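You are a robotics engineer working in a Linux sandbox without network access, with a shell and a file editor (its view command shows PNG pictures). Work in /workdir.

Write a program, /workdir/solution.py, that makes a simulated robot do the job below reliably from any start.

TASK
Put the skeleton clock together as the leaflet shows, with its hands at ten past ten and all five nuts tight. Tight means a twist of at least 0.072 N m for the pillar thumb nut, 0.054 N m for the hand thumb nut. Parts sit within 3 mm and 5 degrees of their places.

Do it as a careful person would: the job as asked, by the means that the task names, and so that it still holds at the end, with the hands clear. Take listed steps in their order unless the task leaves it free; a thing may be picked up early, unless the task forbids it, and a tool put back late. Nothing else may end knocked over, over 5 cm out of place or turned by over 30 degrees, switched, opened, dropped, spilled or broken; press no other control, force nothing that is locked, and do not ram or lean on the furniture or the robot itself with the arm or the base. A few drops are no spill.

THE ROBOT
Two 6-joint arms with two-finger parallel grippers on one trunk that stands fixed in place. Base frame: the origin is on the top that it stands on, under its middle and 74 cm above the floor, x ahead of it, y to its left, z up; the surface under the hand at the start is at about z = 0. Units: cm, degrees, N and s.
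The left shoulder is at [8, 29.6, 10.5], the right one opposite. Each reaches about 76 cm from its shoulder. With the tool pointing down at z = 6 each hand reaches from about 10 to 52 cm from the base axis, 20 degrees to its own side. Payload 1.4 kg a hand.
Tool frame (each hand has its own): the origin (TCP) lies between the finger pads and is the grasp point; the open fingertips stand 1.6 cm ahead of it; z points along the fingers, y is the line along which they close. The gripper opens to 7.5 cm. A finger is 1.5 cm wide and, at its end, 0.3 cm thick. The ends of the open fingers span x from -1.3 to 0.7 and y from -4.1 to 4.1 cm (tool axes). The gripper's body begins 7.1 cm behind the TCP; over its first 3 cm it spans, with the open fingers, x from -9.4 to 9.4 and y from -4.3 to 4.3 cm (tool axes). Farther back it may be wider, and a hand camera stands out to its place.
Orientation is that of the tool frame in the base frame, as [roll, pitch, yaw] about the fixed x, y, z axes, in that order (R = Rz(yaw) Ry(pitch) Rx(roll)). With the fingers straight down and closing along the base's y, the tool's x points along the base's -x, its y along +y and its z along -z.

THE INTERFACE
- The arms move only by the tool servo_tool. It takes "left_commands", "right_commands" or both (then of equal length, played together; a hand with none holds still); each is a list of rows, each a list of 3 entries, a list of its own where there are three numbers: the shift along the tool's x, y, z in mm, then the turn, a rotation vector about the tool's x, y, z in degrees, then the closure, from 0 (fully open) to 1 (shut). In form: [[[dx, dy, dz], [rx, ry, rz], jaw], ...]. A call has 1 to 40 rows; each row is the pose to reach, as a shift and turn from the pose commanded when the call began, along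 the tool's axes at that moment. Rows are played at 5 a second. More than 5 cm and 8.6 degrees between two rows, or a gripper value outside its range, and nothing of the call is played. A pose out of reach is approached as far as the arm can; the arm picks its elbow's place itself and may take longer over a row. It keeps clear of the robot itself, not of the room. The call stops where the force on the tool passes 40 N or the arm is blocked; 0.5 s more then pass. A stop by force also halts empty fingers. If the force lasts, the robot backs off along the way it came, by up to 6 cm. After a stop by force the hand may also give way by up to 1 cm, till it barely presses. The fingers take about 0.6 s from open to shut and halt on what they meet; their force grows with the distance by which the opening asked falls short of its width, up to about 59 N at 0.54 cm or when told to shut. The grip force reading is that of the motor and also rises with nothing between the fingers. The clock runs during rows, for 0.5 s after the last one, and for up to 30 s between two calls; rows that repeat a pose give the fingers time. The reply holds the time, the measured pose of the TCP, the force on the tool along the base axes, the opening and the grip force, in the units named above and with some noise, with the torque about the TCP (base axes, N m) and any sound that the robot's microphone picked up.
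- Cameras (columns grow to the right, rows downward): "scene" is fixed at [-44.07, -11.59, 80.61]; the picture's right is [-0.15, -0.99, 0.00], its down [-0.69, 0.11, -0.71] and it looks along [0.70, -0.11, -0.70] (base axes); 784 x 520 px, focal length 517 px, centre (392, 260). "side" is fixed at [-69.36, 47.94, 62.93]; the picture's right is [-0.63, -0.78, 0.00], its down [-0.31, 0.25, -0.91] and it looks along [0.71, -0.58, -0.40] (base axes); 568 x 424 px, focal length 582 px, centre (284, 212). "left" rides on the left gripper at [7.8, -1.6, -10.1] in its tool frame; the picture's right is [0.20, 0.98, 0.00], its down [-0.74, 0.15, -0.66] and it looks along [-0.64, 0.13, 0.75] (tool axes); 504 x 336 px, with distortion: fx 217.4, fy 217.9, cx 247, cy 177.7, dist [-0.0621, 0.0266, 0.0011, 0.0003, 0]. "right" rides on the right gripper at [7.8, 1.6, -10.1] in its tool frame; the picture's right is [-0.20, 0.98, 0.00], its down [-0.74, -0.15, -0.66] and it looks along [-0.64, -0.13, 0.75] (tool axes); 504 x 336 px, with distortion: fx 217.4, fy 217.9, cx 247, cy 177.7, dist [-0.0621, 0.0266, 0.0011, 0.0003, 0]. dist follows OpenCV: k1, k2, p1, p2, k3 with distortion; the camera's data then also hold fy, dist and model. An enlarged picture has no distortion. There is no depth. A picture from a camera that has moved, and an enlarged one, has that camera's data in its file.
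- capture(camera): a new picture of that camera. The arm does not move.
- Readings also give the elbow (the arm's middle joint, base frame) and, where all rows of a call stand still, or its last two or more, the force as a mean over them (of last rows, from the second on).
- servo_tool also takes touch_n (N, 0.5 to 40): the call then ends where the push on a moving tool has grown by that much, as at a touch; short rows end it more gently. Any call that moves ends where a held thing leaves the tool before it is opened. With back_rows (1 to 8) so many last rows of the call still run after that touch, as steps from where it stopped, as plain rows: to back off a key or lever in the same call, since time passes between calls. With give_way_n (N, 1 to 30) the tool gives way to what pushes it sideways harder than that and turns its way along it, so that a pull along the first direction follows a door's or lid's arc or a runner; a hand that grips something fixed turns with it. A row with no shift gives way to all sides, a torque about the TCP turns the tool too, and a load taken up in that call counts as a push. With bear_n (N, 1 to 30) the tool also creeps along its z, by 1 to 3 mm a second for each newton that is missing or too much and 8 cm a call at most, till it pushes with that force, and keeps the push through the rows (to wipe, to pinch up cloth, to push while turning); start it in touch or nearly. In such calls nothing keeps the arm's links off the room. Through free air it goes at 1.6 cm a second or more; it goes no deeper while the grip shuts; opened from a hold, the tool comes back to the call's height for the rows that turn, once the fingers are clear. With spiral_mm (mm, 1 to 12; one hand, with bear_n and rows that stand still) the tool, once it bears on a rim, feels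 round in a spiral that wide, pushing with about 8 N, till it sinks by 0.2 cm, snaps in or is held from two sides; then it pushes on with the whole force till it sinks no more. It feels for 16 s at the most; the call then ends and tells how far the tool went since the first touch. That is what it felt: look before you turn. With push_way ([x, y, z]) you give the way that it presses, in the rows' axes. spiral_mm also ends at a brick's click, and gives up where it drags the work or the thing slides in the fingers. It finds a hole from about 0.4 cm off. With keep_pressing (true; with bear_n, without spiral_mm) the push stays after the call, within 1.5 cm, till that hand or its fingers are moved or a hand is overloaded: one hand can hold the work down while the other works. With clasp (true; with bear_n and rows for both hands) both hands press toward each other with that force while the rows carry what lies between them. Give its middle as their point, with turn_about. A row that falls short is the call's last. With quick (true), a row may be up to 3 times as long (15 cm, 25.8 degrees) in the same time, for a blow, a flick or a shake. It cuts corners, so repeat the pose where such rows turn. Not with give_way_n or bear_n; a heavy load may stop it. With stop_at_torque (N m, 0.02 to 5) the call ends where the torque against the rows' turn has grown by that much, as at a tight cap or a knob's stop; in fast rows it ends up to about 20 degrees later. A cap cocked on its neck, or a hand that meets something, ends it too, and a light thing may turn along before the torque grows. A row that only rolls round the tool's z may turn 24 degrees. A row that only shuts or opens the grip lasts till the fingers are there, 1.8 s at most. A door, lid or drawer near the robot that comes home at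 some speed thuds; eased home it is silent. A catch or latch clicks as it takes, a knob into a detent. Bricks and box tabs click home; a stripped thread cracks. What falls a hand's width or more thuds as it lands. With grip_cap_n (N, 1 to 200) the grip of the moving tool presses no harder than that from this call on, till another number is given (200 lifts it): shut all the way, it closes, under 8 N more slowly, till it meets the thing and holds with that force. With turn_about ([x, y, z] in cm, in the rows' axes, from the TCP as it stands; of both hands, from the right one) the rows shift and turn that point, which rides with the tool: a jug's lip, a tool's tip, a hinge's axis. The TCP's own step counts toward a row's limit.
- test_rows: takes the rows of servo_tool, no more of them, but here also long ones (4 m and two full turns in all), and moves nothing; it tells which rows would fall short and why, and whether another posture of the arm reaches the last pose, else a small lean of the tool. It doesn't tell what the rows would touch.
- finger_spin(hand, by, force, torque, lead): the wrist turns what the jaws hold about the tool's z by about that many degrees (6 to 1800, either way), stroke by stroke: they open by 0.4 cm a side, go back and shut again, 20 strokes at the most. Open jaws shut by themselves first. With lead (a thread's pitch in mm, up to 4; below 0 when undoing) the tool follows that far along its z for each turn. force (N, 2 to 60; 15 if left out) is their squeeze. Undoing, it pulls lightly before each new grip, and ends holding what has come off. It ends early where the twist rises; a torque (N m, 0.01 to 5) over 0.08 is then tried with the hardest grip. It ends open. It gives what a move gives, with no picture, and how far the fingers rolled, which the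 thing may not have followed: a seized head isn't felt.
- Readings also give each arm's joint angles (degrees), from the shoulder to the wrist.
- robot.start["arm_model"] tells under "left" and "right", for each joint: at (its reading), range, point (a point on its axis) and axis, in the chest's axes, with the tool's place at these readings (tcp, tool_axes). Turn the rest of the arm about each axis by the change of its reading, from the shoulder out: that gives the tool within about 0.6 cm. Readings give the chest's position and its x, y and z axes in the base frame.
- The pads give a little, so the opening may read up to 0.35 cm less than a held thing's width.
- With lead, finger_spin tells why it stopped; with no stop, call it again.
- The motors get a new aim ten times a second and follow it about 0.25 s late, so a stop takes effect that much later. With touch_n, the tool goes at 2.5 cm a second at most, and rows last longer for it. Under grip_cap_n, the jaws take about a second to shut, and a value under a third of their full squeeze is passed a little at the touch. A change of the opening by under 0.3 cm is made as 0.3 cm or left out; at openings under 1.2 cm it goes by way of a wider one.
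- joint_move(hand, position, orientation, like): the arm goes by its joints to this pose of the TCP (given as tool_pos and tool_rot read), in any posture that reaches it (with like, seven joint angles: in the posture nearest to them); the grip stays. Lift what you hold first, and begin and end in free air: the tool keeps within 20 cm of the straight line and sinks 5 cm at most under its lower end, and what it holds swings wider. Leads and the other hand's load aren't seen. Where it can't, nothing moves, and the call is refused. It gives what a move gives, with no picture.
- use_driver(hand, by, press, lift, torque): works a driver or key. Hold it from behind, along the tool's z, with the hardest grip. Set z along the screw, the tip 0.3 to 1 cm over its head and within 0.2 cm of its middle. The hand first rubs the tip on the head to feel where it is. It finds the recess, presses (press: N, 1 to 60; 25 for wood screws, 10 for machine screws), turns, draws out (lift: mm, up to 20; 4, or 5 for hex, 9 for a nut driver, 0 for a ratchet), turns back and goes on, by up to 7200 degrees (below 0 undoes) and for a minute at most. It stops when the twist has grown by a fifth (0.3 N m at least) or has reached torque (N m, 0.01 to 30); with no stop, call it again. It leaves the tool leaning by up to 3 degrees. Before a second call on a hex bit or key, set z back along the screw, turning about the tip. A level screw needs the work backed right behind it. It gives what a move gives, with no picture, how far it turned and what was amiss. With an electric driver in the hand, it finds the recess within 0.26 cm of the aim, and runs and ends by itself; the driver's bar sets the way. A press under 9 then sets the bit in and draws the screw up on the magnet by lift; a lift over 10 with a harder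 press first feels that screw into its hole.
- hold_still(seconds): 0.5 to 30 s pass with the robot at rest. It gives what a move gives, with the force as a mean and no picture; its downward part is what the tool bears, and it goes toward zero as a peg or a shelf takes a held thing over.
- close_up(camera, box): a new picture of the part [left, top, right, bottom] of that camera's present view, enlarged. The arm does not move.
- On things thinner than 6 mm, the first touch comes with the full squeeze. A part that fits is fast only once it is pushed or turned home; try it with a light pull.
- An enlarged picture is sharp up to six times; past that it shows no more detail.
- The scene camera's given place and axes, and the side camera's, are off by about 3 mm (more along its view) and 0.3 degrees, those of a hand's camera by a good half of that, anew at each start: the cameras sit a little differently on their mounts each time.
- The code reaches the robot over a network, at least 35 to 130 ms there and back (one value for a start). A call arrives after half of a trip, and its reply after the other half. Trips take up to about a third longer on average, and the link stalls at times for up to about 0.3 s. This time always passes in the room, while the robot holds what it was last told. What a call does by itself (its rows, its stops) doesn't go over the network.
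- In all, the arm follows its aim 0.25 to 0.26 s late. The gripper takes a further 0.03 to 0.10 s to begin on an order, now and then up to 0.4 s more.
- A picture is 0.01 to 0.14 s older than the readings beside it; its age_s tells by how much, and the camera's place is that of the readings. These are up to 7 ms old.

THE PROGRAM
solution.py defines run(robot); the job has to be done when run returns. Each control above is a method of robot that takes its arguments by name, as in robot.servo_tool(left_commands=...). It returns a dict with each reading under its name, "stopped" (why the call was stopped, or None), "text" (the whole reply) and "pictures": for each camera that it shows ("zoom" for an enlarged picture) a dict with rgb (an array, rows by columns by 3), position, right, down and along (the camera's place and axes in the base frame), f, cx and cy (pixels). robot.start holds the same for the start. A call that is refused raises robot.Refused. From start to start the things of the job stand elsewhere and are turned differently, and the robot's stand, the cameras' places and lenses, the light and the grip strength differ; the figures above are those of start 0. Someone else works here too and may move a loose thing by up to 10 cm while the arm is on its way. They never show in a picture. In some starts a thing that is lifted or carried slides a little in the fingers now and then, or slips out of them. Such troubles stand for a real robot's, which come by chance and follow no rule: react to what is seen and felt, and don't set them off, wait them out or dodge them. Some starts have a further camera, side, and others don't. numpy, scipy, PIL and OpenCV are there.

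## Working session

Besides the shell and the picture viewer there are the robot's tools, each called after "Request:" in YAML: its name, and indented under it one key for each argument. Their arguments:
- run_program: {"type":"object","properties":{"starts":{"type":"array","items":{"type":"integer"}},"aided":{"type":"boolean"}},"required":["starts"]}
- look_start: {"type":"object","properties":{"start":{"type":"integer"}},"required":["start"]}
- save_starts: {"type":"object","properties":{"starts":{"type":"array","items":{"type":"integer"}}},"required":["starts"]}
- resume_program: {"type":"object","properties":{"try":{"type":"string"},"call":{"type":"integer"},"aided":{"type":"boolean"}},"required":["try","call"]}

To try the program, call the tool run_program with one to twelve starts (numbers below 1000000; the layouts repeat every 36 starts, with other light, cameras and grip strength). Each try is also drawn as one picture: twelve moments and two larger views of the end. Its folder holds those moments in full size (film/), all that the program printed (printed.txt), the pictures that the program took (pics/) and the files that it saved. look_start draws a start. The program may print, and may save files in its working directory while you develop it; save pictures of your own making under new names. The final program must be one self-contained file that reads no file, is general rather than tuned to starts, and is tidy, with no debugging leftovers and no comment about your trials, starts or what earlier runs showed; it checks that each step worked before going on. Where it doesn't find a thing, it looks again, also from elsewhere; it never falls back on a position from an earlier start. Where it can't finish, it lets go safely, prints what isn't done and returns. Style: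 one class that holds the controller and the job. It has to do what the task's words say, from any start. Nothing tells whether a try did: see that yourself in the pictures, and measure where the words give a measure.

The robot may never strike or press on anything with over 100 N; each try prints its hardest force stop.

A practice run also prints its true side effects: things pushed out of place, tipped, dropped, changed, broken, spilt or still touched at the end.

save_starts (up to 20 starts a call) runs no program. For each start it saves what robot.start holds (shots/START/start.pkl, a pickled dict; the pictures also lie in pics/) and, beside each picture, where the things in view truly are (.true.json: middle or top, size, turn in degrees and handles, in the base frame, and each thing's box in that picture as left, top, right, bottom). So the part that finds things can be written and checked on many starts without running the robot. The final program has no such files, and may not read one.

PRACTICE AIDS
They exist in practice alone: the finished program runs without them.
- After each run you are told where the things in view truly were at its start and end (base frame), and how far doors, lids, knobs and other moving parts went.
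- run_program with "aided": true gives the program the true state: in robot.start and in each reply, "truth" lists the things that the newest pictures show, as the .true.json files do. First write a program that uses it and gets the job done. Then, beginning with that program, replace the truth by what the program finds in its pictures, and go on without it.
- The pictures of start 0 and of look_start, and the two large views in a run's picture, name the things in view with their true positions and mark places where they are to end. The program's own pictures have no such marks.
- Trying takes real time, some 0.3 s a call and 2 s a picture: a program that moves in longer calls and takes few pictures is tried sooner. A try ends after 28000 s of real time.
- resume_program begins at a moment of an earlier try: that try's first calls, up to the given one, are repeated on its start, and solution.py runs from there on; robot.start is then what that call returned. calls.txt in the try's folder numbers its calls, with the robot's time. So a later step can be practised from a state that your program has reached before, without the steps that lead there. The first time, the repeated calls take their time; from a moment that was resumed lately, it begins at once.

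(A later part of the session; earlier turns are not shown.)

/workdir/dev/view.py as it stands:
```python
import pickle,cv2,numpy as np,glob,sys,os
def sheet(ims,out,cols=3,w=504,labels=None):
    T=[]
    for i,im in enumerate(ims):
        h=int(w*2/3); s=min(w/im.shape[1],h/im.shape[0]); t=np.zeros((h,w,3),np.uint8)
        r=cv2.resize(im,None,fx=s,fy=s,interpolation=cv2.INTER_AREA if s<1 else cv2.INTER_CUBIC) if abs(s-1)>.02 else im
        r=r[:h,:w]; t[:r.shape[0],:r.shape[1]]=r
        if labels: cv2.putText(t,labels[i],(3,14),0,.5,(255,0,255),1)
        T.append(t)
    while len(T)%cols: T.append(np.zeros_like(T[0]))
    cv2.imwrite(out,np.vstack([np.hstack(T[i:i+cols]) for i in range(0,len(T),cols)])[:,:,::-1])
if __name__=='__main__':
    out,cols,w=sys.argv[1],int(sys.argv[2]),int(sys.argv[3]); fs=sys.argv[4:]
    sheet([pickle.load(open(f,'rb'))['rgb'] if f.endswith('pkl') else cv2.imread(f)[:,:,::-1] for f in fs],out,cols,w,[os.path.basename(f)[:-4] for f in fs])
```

```bash
cd /workdir; cat src/70_plan.py src/80_job.py dev/harness.py dev/p6.py dev/mk.sh dev/off.py dev/fake.py
```

```text
    # ------------------------------------------------------------ choosing grasps

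    def holds(self, part):
        """Tool poses in the part's frame, by kind of hold and yaw, with a cost for each."""
        sides = [-4.6, 4.6] if part.solid is DIAL else [0.0]
        pitch, side = (a.reshape(-1, 1) for a in np.meshgrid(PITCHES, sides))
        tools = pinch(np.maximum(part.low + 0.12, 0.37 * (pitch > 0.85)), pitch, YAWS, side)
        return tools, ((pitch - 0.25) / 0.6) ** 2 + self.fouls(part, tools, part.width + 0.5)

    def fouls(self, part, tools, width):
        """Infinity for each tool pose, in the part's frame, at which the gripper would meet the part."""
        balls = gripper_balls(width, (0, 0))
        room = part.solid.distance(carry(tools, balls[:, :3]).reshape(-1, 3)).reshape(*tools.shape[:2], -1) - balls[:, 3]
        return np.where(room.min(2) > 0.0, 0, np.inf)

    def rate(self, arm, tools, rises, width, skip=None):
        """A cost for coming down to each tool pose past these heights; without `skip`, by reach alone."""
        joints = arm.solve(np.stack([shifted(tools, UP * rise) for rise in rises]))
        slack, low = arm.slack(joints).min(0), np.nan_to_num(joints[0])
        cost = (low[..., 4] / 0.9) ** 2 + (low[..., 5] / 1.6) ** 2 + np.maximum(-low[..., 2] - 0.5, 0) * 2 + 2 / np.maximum(slack, 1)
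        good = slack > 1.0
        if skip is not None and good.any():
            room = self.clearance(arm, joints[:, good].reshape(-1, 6), width, -0.9, skip + self.arms).reshape(len(rises), -1).min(0)
            centres, radii = arm.balls(joints[0, good], width)
            touches = (centres[..., 2] - 1.2 * radii).min(1) < 0
            cost[good] += np.where((room > 0.15) & ~touches, 0.5 / np.maximum(room, 0.1), np.inf)
        return np.where(good, cost, np.inf)

    def plan(self, part):
        """The next move for the part: arm, hold at the pick, and its pose at the seat or at a place to regrasp it."""
        tools, cost = self.holds(part)
        wide, narrow = part.width + 2.0, part.width + 0.9
        seat = self.board.at @ part.seat
        rises = [0.2, *np.linspace(1.5, part.gates[0] + 1.6, 3)]
        above = sum(self.fouls(part, shifted(tools, rise * part.at[2, :3]), wide - 0.5) for rise in (0.6, 1.5))
        sunk = self.sunk(carry(part.at, part.solid.corners))
        lying = shifted(part.at, UP * np.clip(sunk, -0.4 * (sunk > -1), 0.8))
        picks = [self.rate(arm, lying @ tools, [0, 1.5, 3], wide, [part]) + cost + above for arm in self.arms]
        seats = [self.rate(arm, seat @ tools, rises, narrow, [part]) + cost for arm in self.arms]

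        def join(first, second):
            """Costs by turn of the part between two places, with the best kind of hold and yaw for each."""
            totals = np.array([first + np.roll(second, -turn, 1) for turn in range(len(YAWS))]).reshape(len(YAWS), -1)
            return totals.min(1), totals.argmin(1)

        def best(arm, totals, choices, turn, at):
            return arm, tools.reshape(-1, 4, 4)[choices[turn]], at @ pose(axes=rz(YAWS[turn]))

        options = []
        for arm, pick, put in zip(self.arms, picks, seats):
            totals, choices = join(pick, put)
            turn = 0 if part.keyed else totals.argmin()
            options.append((totals[turn], *best(arm, totals, choices, turn, seat), True))
        direct = min(options, key=lambda o: o[0])
        if direct[0] < 9:
            return direct[1:]

        def via(spot, skip):
            at, found = pose(spot), []
            there = [self.rate(arm, at @ tools, [0, 1.5, 3], wide, skip) + cost for arm in self.arms]
            onward = np.min([join(put, again)[0] for put, again in zip(seats, there)], 0)
            onward = np.minimum(onward if part.keyed else onward.min(), 40 + np.linalg.norm(spot - seat[:3, 3]) / 2)
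            for arm, pick, put in zip(self.arms, picks, there):
                totals, choices = join(pick, put)
                turn = (totals + onward).argmin()
                found.append(((totals + onward)[turn] + 2, *best(arm, totals, choices, turn, at), False))
            return min(found, key=lambda o: o[0])

        spots = sorted(self.free_spots(part), key=lambda spot: via(spot, None)[0])
        chosen = min([direct] + [via(spot, [part]) for spot in spots[:8]], key=lambda o: o[0])
        if not np.isfinite(chosen[0]):
            raise Trouble(f"the {part.name} cannot be reached")
        return chosen[1:]

    def place_for(self, arm):
        """The pose on the table in which the arm can best stand what it holds."""
        part = arm.held
        places = np.array([pose(spot, rz(yaw)) for spot in self.free_spots(part) for yaw in YAWS])
        cost = self.rate(arm, places @ inverse(arm.grasp), [0, 1.5, 3], part.width + 1.0, [part])
        if not np.isfinite(cost.min()):
            raise Trouble(f"no place to stand the {part.name}")
        return places[np.argmin(cost + 0.05 * np.linalg.norm(places[:, :3, 3] - part.at[:3, 3], axis=1))]

    def free_spots(self, part):
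        """Places on the table with room for the part and the fingers."""
        grid = np.array([(x, y, 0.0) for x in np.arange(12, 58, 3.0) for y in np.arange(-51, 52, 3.0)])
        grid = grid[np.linalg.norm(grid - self.board.at[:3, 3], axis=1) < 48]
        room = (grid @ self.walls[:, :3].T + self.walls[:, 3]).min(1, initial=99) - 8
        for body, at in self.bodies([part, *self.arms]) + [(ARM_BASE, pose(arm.base * [1, 1, 0])) for arm in self.arms]:
            room = np.minimum(room, body.distance(carry(inverse(at), grid + UP * 0.5)))
        room = np.minimum(room, carry(inverse(self.leaflet.at), grid)[:, 1] + 62)
        room -= np.linalg.norm(part.solid.corners[:, :2], axis=1).max()
        spots = []
        for i in np.argsort(-np.minimum(room, 5) + 0.01 * np.linalg.norm(grid - self.board.at[:3, 3], axis=1)):
            if room[i] > 1.5 and all(np.linalg.norm(grid[i] - spot) > 5 for spot in spots):
                spots.append(grid[i])
        return spots

    # ------------------------------------------------------------ handling a part

    def over(self, arm, tool, rise):
        """Joint angles for the tool pose, raised by as much of that height as the arm can reach."""
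        joints = self.line(arm, tool, shifted(tool, UP * rise))[-1]
        if arm.slack(joints) <= -1.0:
            raise Trouble("out of reach")
        return joints

    def lift(self, arm, least):
        """Go straight up by at least that much, and till the fingers and their load are clear of the pins."""
        low = carry(arm.tool @ arm.grasp, arm.held.solid.corners) if arm.held else carry(arm.tool, [(0, 0, TIP)])
        pins = carry(self.board.at, [(0, 0, ARBOR_TOP), *((*place, STUD_TOP) for place in [*PILLARS, *PINS.values()])])
        beneath = cdist(pins[:, :2], low[:, :2]).min(1) < 2.5
        self.glide(arm, shifted(arm.goal, UP * (pins[beneath, 2] + 1 - low[:, 2].min()).max(initial=least)), 0.8)

    def pick(self, arm, part, hold):
        """Take the part; False, with the part untouched, if it lies otherwise than the hold was chosen for."""
        planned, arm.opening = part.at, part.width + 2.0
        self.travel(arm, self.over(arm, part.at @ hold, 6))
        self.see_part(arm, part, afresh=True)
        change = gap(planned, part.at)
        if np.linalg.norm(change[:3]) > 1.5 or np.linalg.norm(change[3:]) > 0.14:
            return False
        for rise in (1.0, 0, 0, 0, 0):
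            self.stroke(arm, shifted(part.at @ hold, UP * rise), 2.5 - rise / 2)
            self.see_part(arm, part)
            miss = gap(arm.tool, part.at @ hold)[:3]
            self.say("pick miss", miss)
            if rise == 0 and np.hypot(*miss[:2]) < 0.15 and abs(miss[2]) < 0.1:
                break
        grasp, meant = inverse(arm.tool) @ part.at, inverse(hold)
        self.set_jaws(arm, 0.0, grip_cap_n=35)
        self.say("width", arm.width, self.reply[arm.name + "_finger_force"])
        if not -0.45 < arm.width - part.width < 0.3:
            self.set_jaws(arm, part.width + 2.0)
            self.lose(part, "was not caught by the fingers")
        grasp[:3, :3] = swing(grasp[:3, 2], unit(grasp[:3, 2] * [1, 0, 1])) @ grasp[:3, :3]
        grasp[1, 3] = meant[1, 3]
        arm.held, arm.grasp, part.seated, part.likeness = part, grasp, False, 0.6
        self.lift(arm, 4)
        self.see_held(arm)
        return True

    def let_go(self, arm, rise):
        part, arm.held = arm.held, None
        part.spread = loose(0.15, 0.1, 1.0, 2.0 * part.keyed)
        self.set_jaws(arm, part.width + 0.9)
        self.lift(arm, rise)

    def set_down(self, arm, at):
        """Stand the held part on the table."""
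        part = arm.held
        self.travel(arm, self.over(arm, at @ inverse(arm.grasp), 4))
        self.see_held(arm)
        self.stroke(arm, shifted(at, UP * 0.8) @ inverse(arm.grasp))
        self.stroke(arm, shifted(at, UP * -0.5) @ inverse(arm.grasp))
        self.say("set down", part.at[:3, 3] - at[:3, 3])
        self.let_go(arm, 5)
        self.see_part(arm, part, afresh=True)

    def circle(self, arm, reach):
        """Take the held part once round the last goal, so that it finds the pin on whose tip it rests."""
        pivot, angles = arm.goal @ arm.grasp, np.linspace(0, 2 * np.pi, 13) + self.random.uniform(0, 2 * np.pi)
        steps = [reach * np.array([np.cos(a), np.sin(a), 0, 0, 0, 0.12 * arm.held.keyed * np.sin(2 * a)]) for a in angles]
        route = arm.solve(np.array([nudged(pivot, step) for step in [steps[0] / 2, *steps, steps[0] / 2, np.zeros(6)]]) @ inverse(arm.grasp))
        if arm.slack(route).min() > -1.0:
            self.follow(arm, route)

    def thread(self, arm, turn):
        """Put the held part over its pin and bring it down to its seat; `turn` is its pose there on the board."""
        part, board = arm.held, self.board.at

        def tool(height):
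            return board @ shifted(turn, UP * height) @ inverse(arm.grasp)

        def look():
            nonlocal board
            board = self.watch_board(arm)
            self.see_held(arm, 0.05)
            off = gap(turn, inverse(board) @ part.at)
            self.say("off", off * [1, 1, 1, 57, 57, 57], self.reply[arm.name + "_ft_force"])
            return off

        def sinks(aim, below, pace):
            for reach in (0, 0.1, 0.18, 0.26):
                self.glide(arm, tool(aim), pace)
                if reach:
                    self.circle(arm, reach)
                if look()[2] < below:
                    return True
            return False

        first = part.gates[0]
        self.travel(arm, self.over(arm, tool(first), 3))
        look()
        for attempt in range(7):
            self.stroke(arm, tool(first + 0.35))
            if np.hypot(*look()[:2]) < 0.1 + 0.03 * attempt and sinks(first - 0.6, first - (0.18 if part.twist else 0.28), 0.3):
                break
        else:
            raise Trouble(f"the {part.name} does not go onto its pin")
        for gate in part.gates[1:]:
            self.glide(arm, tool(gate + 0.3), 0.5)
            look()
            if not sinks(gate - 0.6, gate - 0.28, 0.3):
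                raise Trouble(f"the {part.name} does not go onto its pin")
        if not part.twist and not sinks(-0.15, 0.2, 0.5):
            raise Trouble(f"the {part.name} does not go down to its seat")

    def put_on(self, arm, at):
        """Fit the held part, let it go and see that it is in its place."""
        part = arm.held
        self.thread(arm, inverse(self.board.at) @ at)
        self.let_go(arm, max(part.gates[0] - part.low + 1.5, 3))
        height = part.gates[0] - 0.3 if part.twist else 0.0
        off = self.see_seated(arm, part, self.watch_board(arm), height)
        self.say("RESULT", part.name, None if off is None else off * [1, 1, 1, 57, 57, 57])
        if off is None:
            self.lose(part, "did not stay in its place")
        part.at = self.board.at @ nudged(part.seat, off * [0, 0, 1, 0, 0, part.keyed])
        part.seated = off[2] < height + 0.25 and abs(off[5]) * part.keyed < np.radians(3.5)

    # ------------------------------------------------------------ nuts

    def sweep(self, nut):
        """The arm, the tool's pitch and the widest range of yaws with which to turn the nut."""
        yaws, seat, options = np.radians(np.arange(0, 720, 5)), self.board.at @ nut.seat, []
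        for arm in self.arms:
            for pitch in np.radians([0, 6, 12, 20, 30]):
                joints = arm.solve(seat @ pinch(0.3, pitch, yaws))
                free = (arm.slack(joints) > 2.5) & (arm.slack(arm.solve(seat @ pinch(1.3, pitch, yaws))) > 0)
                if free.any():
                    free[free] = self.clearance(arm, joints[free], nut.width + 1.4, skip=[nut, *self.arms]) > 0.1
                runs = np.flatnonzero(np.diff([0, *free, 0])).reshape(-1, 2)
                for start, end in runs:
                    busy = np.linalg.norm(arm.tool[:3, 3] - seat[:3, 3]) < 10
                    options.append((yaws[end - 1] - yaws[start] - 3 * pitch + busy, arm, pitch, yaws[end - 1], yaws[start]))
        if not options or max(o[3] - o[4] for o in options) < 0.6:
            raise Trouble(f"no room to turn the {nut.name}")
        return max((o for o in options if o[3] - o[4] >= 0.6), key=lambda o: o[0])[1:]

    def screw(self, nut):
        """Run the nut down stroke by stroke till the twist rises, then prove it with a slow stroke to twice what is due."""
        arm, pitch, first, last = self.sweep(nut)
        board, middle = self.board.at, (first + last) / 2
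        self.say("span", arm.name, np.degrees([pitch, first, last]))

        def tool(yaw):
            return board @ nut.seat @ pinch(0.3, pitch, yaw)

        def roll(start, end, pace, **options):
            route = arm.solve(tool(np.linspace(start, end, 24)[1:]))
            if arm.slack(route).min() <= -1.0:
                raise Trouble(f"no room to turn the {nut.name}")
            arm.mark = arm.read
            return self.follow(arm, self.paced(arm, [arm.joints, *route], pace), **options)

        self.make_way(arm, *arm.solve(tool(np.linspace(first, last, 5))))
        arm.opening = nut.width + 1.4
        self.travel(arm, self.over(arm, tool(middle), 3), 1.0)
        board = self.watch_board(arm)
        self.stroke(arm, tool(middle), 2.0)
        yaw, stops, height = middle, 0, (inverse(board @ nut.seat) @ nut.at)[2, 3]
        for _ in range(int(np.radians(4500) / (first - last))):
            if not roll(yaw, first, 3.8):
                raise Trouble("the arm was stopped beside the nut")
            board = self.watch_board(arm)
            off = self.see_seated(arm, nut, board, height)
            if off is None:
                self.lose(nut, "did not stay on its stud")
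            height, nut.at = off[2], shifted(self.board.at @ nut.seat, UP * off[2])
            if stops >= 2 and height < 0.2:
                nut.tight = True
                return self.lift(arm, 3)
            self.set_jaws(arm, 0.0, grip_cap_n=30)
            gripped = -0.45 < arm.width - nut.width < 0.3
            end, pace, torque = (max(last, first - 1.0), 1.0, 2.0) if stops else (last, 3.0, 1.3)
            stops = stops + 1 if gripped and not roll(first, end, pace, stop_at_torque=torque * nut.twist) else 0
            yaw = middle + wrap(heading(inverse(board @ nut.seat) @ arm.tool @ pose(axes=FLIP)) - middle)
            self.say("stroke", height, stops, np.degrees(first - yaw), np.degrees(arm.read - arm.aim)[5], self.reply[arm.name + "_moment"], self.reply[arm.name + "_ft_force"], arm.width, gap(tool(yaw), arm.tool)[:3] @ arm.tool[:3, :3])
            self.set_jaws(arm, nut.width + 1.4)
            if stops > 4 or not gripped:
                break
        raise Trouble(f"the {nut.name} does not get tight")

    # ------------------------------------------------------------ the job

    def advance(self, part):
        """Do the next thing that the part needs."""
        if not self.board.sure:
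            self.find_board_again()
        if part.seated:
            self.screw(part)
        else:
            arm, hold, at, final = self.plan(part)
            self.say("plan", part.name, arm.name, final, at[:3, 3], lean(hold @ pose(axes=FLIP)), np.degrees(arm.solve(part.at @ hold)), np.degrees(arm.solve(at @ hold)))
            self.make_way(arm, arm.solve(part.at @ hold), arm.solve(at @ hold))
            if self.pick(arm, part, hold):
                (self.put_on if final else self.set_down)(arm, at)

    def find_board_again(self):
        was = self.board.at
        for arm in self.arms:
            self.park(arm)
        for arm in self.arms:
            for joints in self.outlooks(arm, was[:3, 3], 42, 2, floor=14):
                self.make_way(arm, joints)
                self.travel(arm, joints)
                found = self.find_big(self.board, BOARD_FACE, lattice(-16, 17, -16, 17, 2) + was[:3, 3], YAWS[:12], YAWS, [arm])
                seen, self.board.at = self.board.at, was
                if found:
                    self.place_board(seen)
                    self.doubt[36:, 36:] += loose(0.7, 0, 0, 2)
                    self.board.sure = True
                    return
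        raise Trouble("the backboard was not found again")

    def recover(self):
        """Get the fingers out of the work, and stand whatever they hold on the table."""
        for arm in self.arms:
            arm.goal, arm.mark = arm.tool, arm.read
            if not arm.held and arm.width > 0.6:
                self.set_jaws(arm, max(arm.opening, arm.width + 0.9 * (arm.opening < arm.width - 0.3)))
            self.lift(arm, 4 * (arm.tool[2, 3] < 18))
            if arm.held:
                try:
                    self.set_down(arm, self.place_for(arm))
                except Trouble as trouble:
                    self.say("TROUBLE in recover", trouble)
                    if arm.held:
                        self.let_go(arm, 4)

    def fit_part(self, part):
        troubles = []
        for _ in range(12):
            if part.at is None:
                self.search([part], part.near)
            if part.at is None:
                raise Trouble(f"the {part.name} was not found")
            try:
                self.advance(part)
            except Trouble as trouble:
                troubles.append(str(trouble))
                self.say("TROUBLE", trouble)
                self.recover()
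                if troubles.count(troubles[-1]) == 3:
                    raise
            if part.seated and (part.tight or not part.twist):
                return
        raise Trouble(f"the {part.name} does not come to rest in its place")

    def survey(self):
        """Find the furniture, learn the arms' errors and find the parts."""
        for arm in self.arms:
            self.take_aim(arm)
        self.find_room()
        self.find_peg_board([name for name in ("scene", "side") if name in self.lenses])
        for arm in self.arms:
            self.park(arm, margin=3.0)
        for arm in self.arms:
            self.calibrate(arm)
            self.park(arm)
        self.search(self.parts)

import pickle, os, time, traceback
np.set_printoptions(precision=2, suppress=True, linewidth=200)
NAMES = {'barrel':'mainspring barrel','large wheel':'large clock wheel','copper wheel':'copper clock wheel','anchor':'clock anchor','escape wheel':'escape wheel','front plate':'clock front plate','minute wheel':'minute wheel','cannon pinion':'cannon pinion','hour wheel':'hour wheel','dial':'clock dial','hour hand':'hour hand','minute hand':'minute hand','hand nut':'hand thumb nut'}
LOG = open('log.txt', 'w') if os.path.basename(os.getcwd()) != 'workdir' else None
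def guard(f):
    def run(robot):
        try: f(robot); print('done')
        except Exception as e:
            traceback.print_exc(file=LOG); LOG.flush(); print('FAILED', repr(e), [l.name + ':' + str(l.lineno) for l in traceback.extract_tb(e.__traceback__)[-3:]])
    return run
class Dev(ClockMaker):
    calls = 0; shots = 0; limit = 3000
    def call(self, control, **a):
        self.calls += 1
        if self.reply['time'] > self.limit or os.path.exists('/workdir/STOP'): raise TimeoutError
        r = super().call(control, **a)
        if control == 'close_up': self.shots += 1
        elif r['stopped'] or 'short' in r['text'] or control not in ('servo_tool', 'joint_move') or 'sound' in r['text'] or 'click' in r['text']: print('   !!', self.calls, control, r['stopped'], '|', ' '.join(l for l in r['text'].split('\n') if not l.startswith(('left_', 'right_', 'chest')))[:600], file=LOG)
        return r
    def say(self, *a): print(f"[{self.calls} t{self.reply['time']:.0f} c{time.process_time():.0f}]", *[round(float(x), 2) if isinstance(x, (float, np.floating)) else x for x in a], flush=True, file=LOG)
    def note(self, name, view, solid, at, found, step):
        self.say('  see', name, np.array(found, float), step * [1, 1, 1, 57, 57, 57])
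        k = 1.5; im = cv2.resize(view.rgb, None, fx=k, fy=k, interpolation=cv2.INTER_CUBIC)
        for (u, v) in (visible_edges(view, solid, at)[1] + .5) * k - .5: cv2.circle(im, (int(u * 16), int(v * 16)), 12, (255, 0, 255), -1, cv2.LINE_AA, 4)
        os.makedirs('o', exist_ok=True); cv2.imwrite(f'o/{self.calls:04d}.jpg', im[:, :, ::-1])
        pickle.dump(dict(name=name, shot=self.shots, frame=view.frame, told=view.told, at=at, found=found, joints=[a.joints for a in self.arms], reads=[a.read for a in self.arms], widths=[a.width for a in self.arms], truth=self.reply.get('truth'), f=view.f, centre=view.centre, png=cv2.imencode('.png', view.rgb)[1]), open(f'o/{self.calls:04d}.pkl', 'wb'))
    def blob(self, view, points):
        self.say('  blob', points.mean(0)[:2], len(points))
        os.makedirs('b', exist_ok=True)
        pickle.dump(dict(name=None, points=points, frame=view.frame, at=None, found=0, f=view.f, centre=view.centre, peg=self.peg_board.at, hidden=[((b.centres, b.radii) if isinstance(b, Balls) else [b.tubes, b.blocks], at) for b, at in view.hidden], png=cv2.imencode('.png', view.rgb)[1]), open(f'b/{self.calls:04d}.pkl', 'wb'))
    def quad(self, view, arm):
        os.makedirs('q', exist_ok=True)
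        pickle.dump(dict(frame=view.frame, f=view.f, centre=view.centre, arm=arm.name, reads=[a.read for a in self.arms], widths=[a.width for a in self.arms], ats=[t.at for t in self.things], png=cv2.imencode('.png', view.rgb)[1]), open(f'q/{self.calls:04d}.pkl', 'wb'))
    def keep(self):
        d = {k: v for k, v in self.__dict__.items() if not callable(v) and k not in ('robot', 'reply', 'lenses', 'arms', 'things', 'parts', 'board', 'leaflet', 'peg_board')}
        d['T'] = [{k: v for k, v in t.__dict__.items() if k in ('at', 'spread', 'seated', 'tight', 'near', 'sure')} for t in self.things]
        d['A'] = [{**a.__dict__, 'held': a.held and self.things.index(a.held)} for a in self.arms]
        d['start'] = self.start
        pickle.dump(d, open(f'state_{self.calls}.pkl', 'wb')); self.say('KEEP', self.calls)
    @classmethod
    def resume(cls, robot, f):
        d = pickle.load(open(f, 'rb')); fake = type('R', (), dict(start=d['start']))
        c = cls(fake); c.robot, c.reply = robot, robot.start
        for t, s in zip(c.things, d.pop('T')): t.__dict__.update(s)
        for a, s in zip(c.arms, d.pop('A')): a.__dict__.update(s); a.held = a.held and c.things[a.held]
        c.__dict__.update(d); return c
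    def __init__(self, robot):
        super().__init__(robot); self.start = robot.start
    def cheat(self):
        th = list(self.start['truth']); allth = pickle.load(open('/workdir/tmp/allth.pkl', 'rb'))
        s = min(allth, key=lambda k: sum(np.linalg.norm(np.subtract(t['centre'], [u['centre'] for u in allth[k] if u['name'] == t['name']] or [[99] * 3]), axis=1).min() for t in th))
        th = list(allth[s]); self.leaflet.at = pickle.load(open('/workdir/tmp/leaf.pkl', 'rb'))[s]
        if LOG:
            for u in (60, 230, 400):
                for v in (110, 270):
                    for t in self.call('close_up', camera='scene', box=[u, v, u + 260, v + 172]).get('truth', []):
                        if 'nut' in t['name'] and not any(o['name'] == t['name'] and o['centre'] == t['centre'] for o in th): th.append(t)
        def tp(t, mid=(0, 0)):
            R = rz(np.radians(t['yaw'])); return pose(np.array([*t['centre'][:2], t['foot_top_z'][0]]) - R @ [*mid, 0], R)
        self.board.at = tp([t for t in th if t['name'] == 'clock backboard'][0])
        for p in self.parts:
            m = [t for t in th if t['name'] == NAMES.get(p.name, 'pillar thumb nut')]
            if m:
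                th.remove(m[0]); p.at = tp(m[0], {'anchor': (.55, 0), 'hour hand': (0, 1.45), 'minute hand': (0, 2.35)}.get(p.name, (0, 0))); p.spread = loose(.3, .1, .5, 3 * p.keyed)
        L = self.leaflet.at; self.walls = np.array([[*-L[:3, 1], L[:3, 1] @ L[:3, 3] + 11]])
        self.say('layout', s, 'missing', [p.name for p in self.parts if p.at is None])
@guard
def run(robot):
    c=Dev(robot); c.survey(); c.keep()
    for p in c.parts: c.say(p.name,None if p.at is None else (carry(p.at,p.solid.middle),round(lean(p.at)),round(np.degrees(heading(p.at)))))
    print('missing',[p.name for p in c.parts if p.at is None])
    for p in c.parts:
        c.fit_part(p); c.keep()
    for a in c.arms: c.park(a)
#!/bin/bash
cd /workdir; cat src/*.py dev/harness.py "$@" > solution.py; python3 -m py_compile solution.py
exec(open('/workdir/tmp/v1.py').read().split("if __name__")[0])
_h=open('/workdir/dev/harness.py').read().replace("LOG = open('log.txt', 'w') if os.path.basename(os.getcwd()) != 'workdir' else None","LOG=None"); exec(_h)
def state(f):
    d=pickle.load(open(f,'rb')); return Dev.resume(type('R',(),dict(start=d['start'])),f)
allth=pickle.load(open('/workdir/tmp/allth.pkl','rb'))
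SOL={p.name:p.solid for p in kit()}
def blob(f):
    v,d=obs(f); v.hidden=[(Balls(*b) if isinstance(b,tuple) else Solid(*b),at) for b,at in d['hidden']]; return v,d
def blobsheet(fs,cols=5,w=300):
    ims=[];L=[]
    for f in fs:
        v,d=blob(f); im=draw(v,[(SOL[d['name']],d['at'])] if d['name'] else [],k=1)
        ims.append(im); L.append(f"{f[-8:-4]} {d['name']} {d['found']:.2f}")
    sheet(ims,'/workdir/tmp/a.png',cols,w,L)
exec(open('/workdir/dev/off.py').read())
class Fake:
    """Ideal arms; pictures are noise. For catching crashes and for planner tests."""
    class Refused(Exception): pass
    def __init__(self,start):
        self.start=start; self.t=0; self.T={n:told_pose(start,n) for n in('left','right')}; self.w={n:7.5 for n in self.T}; self.mount={n:Arm(n,start).mount for n in self.T}; self.grip=0; self.rgb=None
    def reply(self,**k):
        r=dict(stopped=None,text='',time=self.t,**k)
        for n,T in self.T.items(): r.update({n+'_tool_pos':T[:3,3].copy(),n+'_tool_rot':Rotation.from_matrix(T[:3,:3]).as_euler('xyz',degrees=True),n+'_width':self.w[n],n+'_finger_force':0,n+'_ft_force':np.zeros(3),n+'_moment':np.zeros(3)})
        return r
    def joint_move(self,**k): return self.reply()
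    def servo_tool(self,**k):
        for n in self.T:
            if n+'_commands' in k:
                rows=k[n+'_commands']; d,r,j=rows[-1]; self.T[n]=self.T[n]@pose(np.array(d)/10,spin(np.radians(r))); self.w[n]=7.5*(1-j) if j<1 else self.grip; self.t+=.2*len(rows)+.5
        return self.reply()
    def close_up(self,camera,box):
        p=dict(self.start['pictures'][camera]); h,w=p['rgb'].shape[:2]; k=w/(box[2]-box[0]); self.t+=.8
        p['rgb']=cv2.warpAffine(p['rgb'],np.array([[k,0,-k*box[0]],[0,k,-k*box[1]]]),(w,h)); p['f']*=k; p['cx']=(p['cx']-box[0])*k; p['cy']=(p['cy']-box[1])*k
        if camera in self.T: F=self.T[camera]@self.mount[camera]; p.update(position=F[:3,3],right=F[:3,0],down=F[:3,1],along=F[:3,2])
        return self.reply(pictures=dict(zoom=p))
```

```bash
cd /workdir; grep -n "plan hand nut" -A 45 runs/036_start33/log.txt | head -80; ls runs/036_start33/o | awk -F. '$1>=1150 && $1<=1180' | grep jpg | tr '\n' ' '
```

```text
889:[1141 t2214 c117] plan hand nut right True [24.68  4.03 11.82] 24.0 [  1.12  44.23 -21.22 -45.9   -1.33  -3.02] [ 59.64  11.45  -0.   -34.66  -2.57  -6.98]
890-[1143 t2220 c118]   see hand nut [0.68 0.6 ] [ 0.48 -0.31  0.04  0.39  0.49 -0.04]
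891-[1145 t2223 c118]   see hand nut [0.68 0.66] [-0.09 -0.01 -0.08  0.42  0.1  -0.05]
892-[1145 t2223 c118] pick miss [-0.08  0.08 -1.29]
893-[1147 t2227 c118]   see hand nut [0.67 0.67] [-0.07 -0.01  0.02 -0.27  0.09  0.02]
894-[1147 t2227 c118] pick miss [-0.07 -0.01 -0.24]
895-[1149 t2230 c118]   see hand nut [0.68 0.69] [-0.05  0.03  0.03 -0.17  0.11  0.06]
896-[1149 t2230 c118] pick miss [-0.1   0.05 -0.17]
897-[1151 t2234 c119]   see hand nut [0.69 0.77] [-0.04 -0.01  0.02 -0.2   0.22  0.04]
898-[1151 t2234 c119] pick miss [-0.05  0.03  0.12]
899-[1153 t2238 c119]   see hand nut [0.66 0.68] [ 0.01  0.02  0.   -0.05 -0.07  0.02]
900-[1153 t2238 c119] pick miss [-0.02 -0.   -0.1 ]
901-[1154 t2240 c119] width 1.11 26.7
902-[1156 t2243 c119]   see held [0.68 1.  ] [ 0.23  0.02  0.11  0.93 -0.85  0.38]
903-[1158 t2250 c119]   see board 0.6913660971456489 [ 0.03  0.04  0.03  0.05 -0.07  0.07]
904-[1159 t2250 c119]   see held [0.77 1.  ] [ 0.01  0.01 -0.01  0.6  -0.27  0.07]
905-[1159 t2250 c119] off [ 0.11  0.03  3.59  0.48 -0.19 -0.18] [1.0, 2.8, 1.4]
906-[1161 t2254 c119]   see board 0.7308877058079669 [-0.02  0.09  0.04  0.06 -0.07 -0.01]
907-[1162 t2254 c119]   see held [0.77 1.  ] [ 0.01  0.02 -0.01  0.31  0.02  0.08]
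908-[1162 t2254 c119] off [-0.01  0.06  1.15  0.48  0.19  0.17] [2.0, 2.1, 1.8]
909-[1164 t2256 c119]   see board 0.7114146244832578 [ 0.05  0.   -0.12 -0.12 -0.02 -0.09]
910-[1165 t2256 c120]   see held [0.77 1.  ] [ 0.01  0.01 -0.01  0.11 -0.    0.03]
911-[1165 t2256 c120] off [-0.01  0.15  0.95  1.06 -0.44  0.21] [-0.3, -0.7, 6.3]
912-[1168 t2262 c120]   see board 0.6928401557497229 [ 0.13 -0.11  0.   -0.17 -0.16 -0.38]
913-[1169 t2262 c120]   see held [0.75 1.  ] [ 0.01  0.01 -0.01 -0.02 -0.02 -0.01]
914-[1169 t2262 c120] off [ 0.28  0.47  0.42  0.95 -0.66  0.13] [1.3, 4.7, 0.7]
915-[1172 t2266 c120]   see board 0.7100168782444627 [ 0.19 -0.08 -0.05 -0.14 -0.14 -0.27]
916-[1173 t2266 c120]   see seated [0.13 0.13] [-0.03  0.05  0.93 -0.49  0.03 -0.  ]
917-[1173 t2266 c120] RESULT hand nut None
918-[1173 t2266 c120] TROUBLE the hand nut did not stay in its place
919-[1179 t2277 c121] look right 394.58 2074.26 [ 54.29 -26.91  19.76 -17.85  24.84 -37.59]
920-[1180 t2277 c121]   see board 0.693166358277046 [ 0.01 -0.04  0.09  0.08 -0.05 -0.57]
921-[1181 t2277 c121]   see peg board 0.6498036208891247 [ 0.16  0.11 -0.09 -0.38  0.29 -0.19]
922-[1182 t2277 c121]   see leaflet 0.5481715555765385 [ 0.1   0.13  0.01 -0.05  0.01  0.24]
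923-[1187 t2277 c121]   blob [ 0.99 11.21] 43
924-[1187 t2277 c121]   found []
925-[1188 t2277 c121]   blob [17.86 -4.59] 38
926-[1188 t2277 c121]   found []
927-[1189 t2277 c121]   blob [ 47.97 -15.02] 207
928-[1189 t2277 c121]   found []
929-[1189 t2277 c122]   tipped []
930-[1189 t2277 c122]   tipped []
931-[1189 t2277 c123]   tipped [('hand nut', 0.27, [1.0, 11.0], 47), ('hand nut', 0.27, [1.0, 11.0], 90)]
932-[1192 t2292 c124] look left 267.88 1806.65 [ -8.97 -25.67   9.44 -11.61  -4.57 -49.23]
933-[1193 t2292 c124]   see board 0.7296261473439213 [-0.05 -0.01 -0.08  0.23 -0.06  0.04]
934-[1194 t2292 c124]   see peg board 0.6551296094023498 [-0.15 -0.1   0.2   0.36 -0.16  0.24]
--
1123:[1557 t2663 c180] plan hand nut right True [24.67  4.03 11.82] 45.0 [ 91.18  47.39 -27.88 -16.87  11.46   7.09] [ 61.41  -6.72  27.15 -64.45  -6.35  -7.2 ]
1124-[1560 t2679 c184]   see hand nut [0. 0.] [ 0.16 -0.59 -0.14 -0.12 -0.01 -0.47]
1125-[1560 t2679 c184] TROUBLE the hand nut is not where it was
1126-[1566 t2692 c185] look right 567.58 1588.48 [ 72.61   6.59 -32.91  -7.81  26.72 -44.34]
1127-[1567 t2692 c185]   see board 0.652293388660261 [-0.14  0.07  0.07  0.21  0.13 -0.31]
1128-[1568 t2692 c185]   see peg board 0.668408071568293 [ 0.27  0.29 -0.37  0.35  0.21  0.12]
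1129-[1569 t2692 c185]   see leaflet 0.5911322463998047 [-0.17 -0.1  -0.02  0.04  0.02 -0.07]
1130-[1575 t2699 c186] look right 118.0 1470.6 [-38.64 -19.9    3.98 -17.5   14.15 -30.98]
1131-[1582 t2709 c187] look left 130.83 1339.89 [-111.18  -24.85   24.97  -11.44   -0.7   -26.12]
1132-[1587 t2709 c187]   blob [ -0.28 -16.84] 76
1133-[1587 t2709 c187]   found []
1134-[1588 t2709 c187]   blob [  5.67 -18.36] 105
1135-[1588 t2709 c187]   found []
1136-[1588 t2709 c187]   tipped []
1137-[1588 t2709 c188]   tipped [('hand nut', 0.25, [-1.0, -17.0], 31), ('hand nut', 0.24, [-1.0, -17.0], 31)]
1138-[1590 t2719 c188] look left 137.46 1202.57 [ 15.05  -4.72   7.1  -16.61 -22.38  42.41]
1139-[1591 t2719 c188]   see peg board 0.7340539900502598 [ 0.05  0.04  0.46  0.03 -0.45  0.78]
1140-[1592 t2719 c188]   see leaflet 0.806722186079901 [ 0.58  0.35  0.03 -0.25  0.09  0.62]
1141-[1598 t2725 c189] look left 111.62 1091.06 [-65.43  12.62 -19.22 -35.74 -14.98  44.33]
1142-[1599 t2725 c189]   see leaflet 0.6633352864217738 [-0.5  -0.19 -0.07  0.04 -0.01 -0.48]
1143-[1607 t2744 c190] look right 39.05 1052.05 [131.89 -18.53  14.75  -7.76 -22.9   33.57]
1144-[1612 t2744 c190]   blob [-0.34 12.52] 53
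1145-[1612 t2744 c190]   found []
1146-[1613 t2744 c190]   blob [22.08 26.08] 134
1147-[1613 t2744 c190]   found []
1148-[1613 t2744 c191]   tipped []
1149-[1613 t2744 c191]   tipped [('hand nut', 0.19, [-0.0, 12.0], 42), ('hand nut', 0.19, [-1.0, 12.0], 90)]
1150-[1617 t2760 c192] look left 50.14 1001.96 [ 76.52  -9.3   27.19 -14.7  -27.37   9.31]
1151-[1622 t2760 c192]   blob [33.14 39.18] 205
1152-[1622 t2760 c192]   found []
1153-[1622 t2760 c193]   tipped [('hand nut', 0.16, [23.0, 38.0], 90)]
1154-[1624 t2767 c193] look left 51.04 950.97 [ 17.38  24.58 -25.04 -11.79   4.17   2.63]
1155-[1630 t2773 c194] look left 26.64 924.36 [-31.16   6.25 -13.56 -13.74 -16.94  45.13]
1151.jpg 1153.jpg 1156.jpg 1158.jpg 1159.jpg 1161.jpg 1162.jpg 1164.jpg 1165.jpg 1168.jpg 1169.jpg 1172.jpg 1173.jpg 1180.jpg 
```

```bash
cd /workdir; python3 dev/view.py tmp/a.png 3 520 runs/036_start33/o/{1162,1165,1168,1169,1172,1173}.jpg
```

```text
(no output)
```

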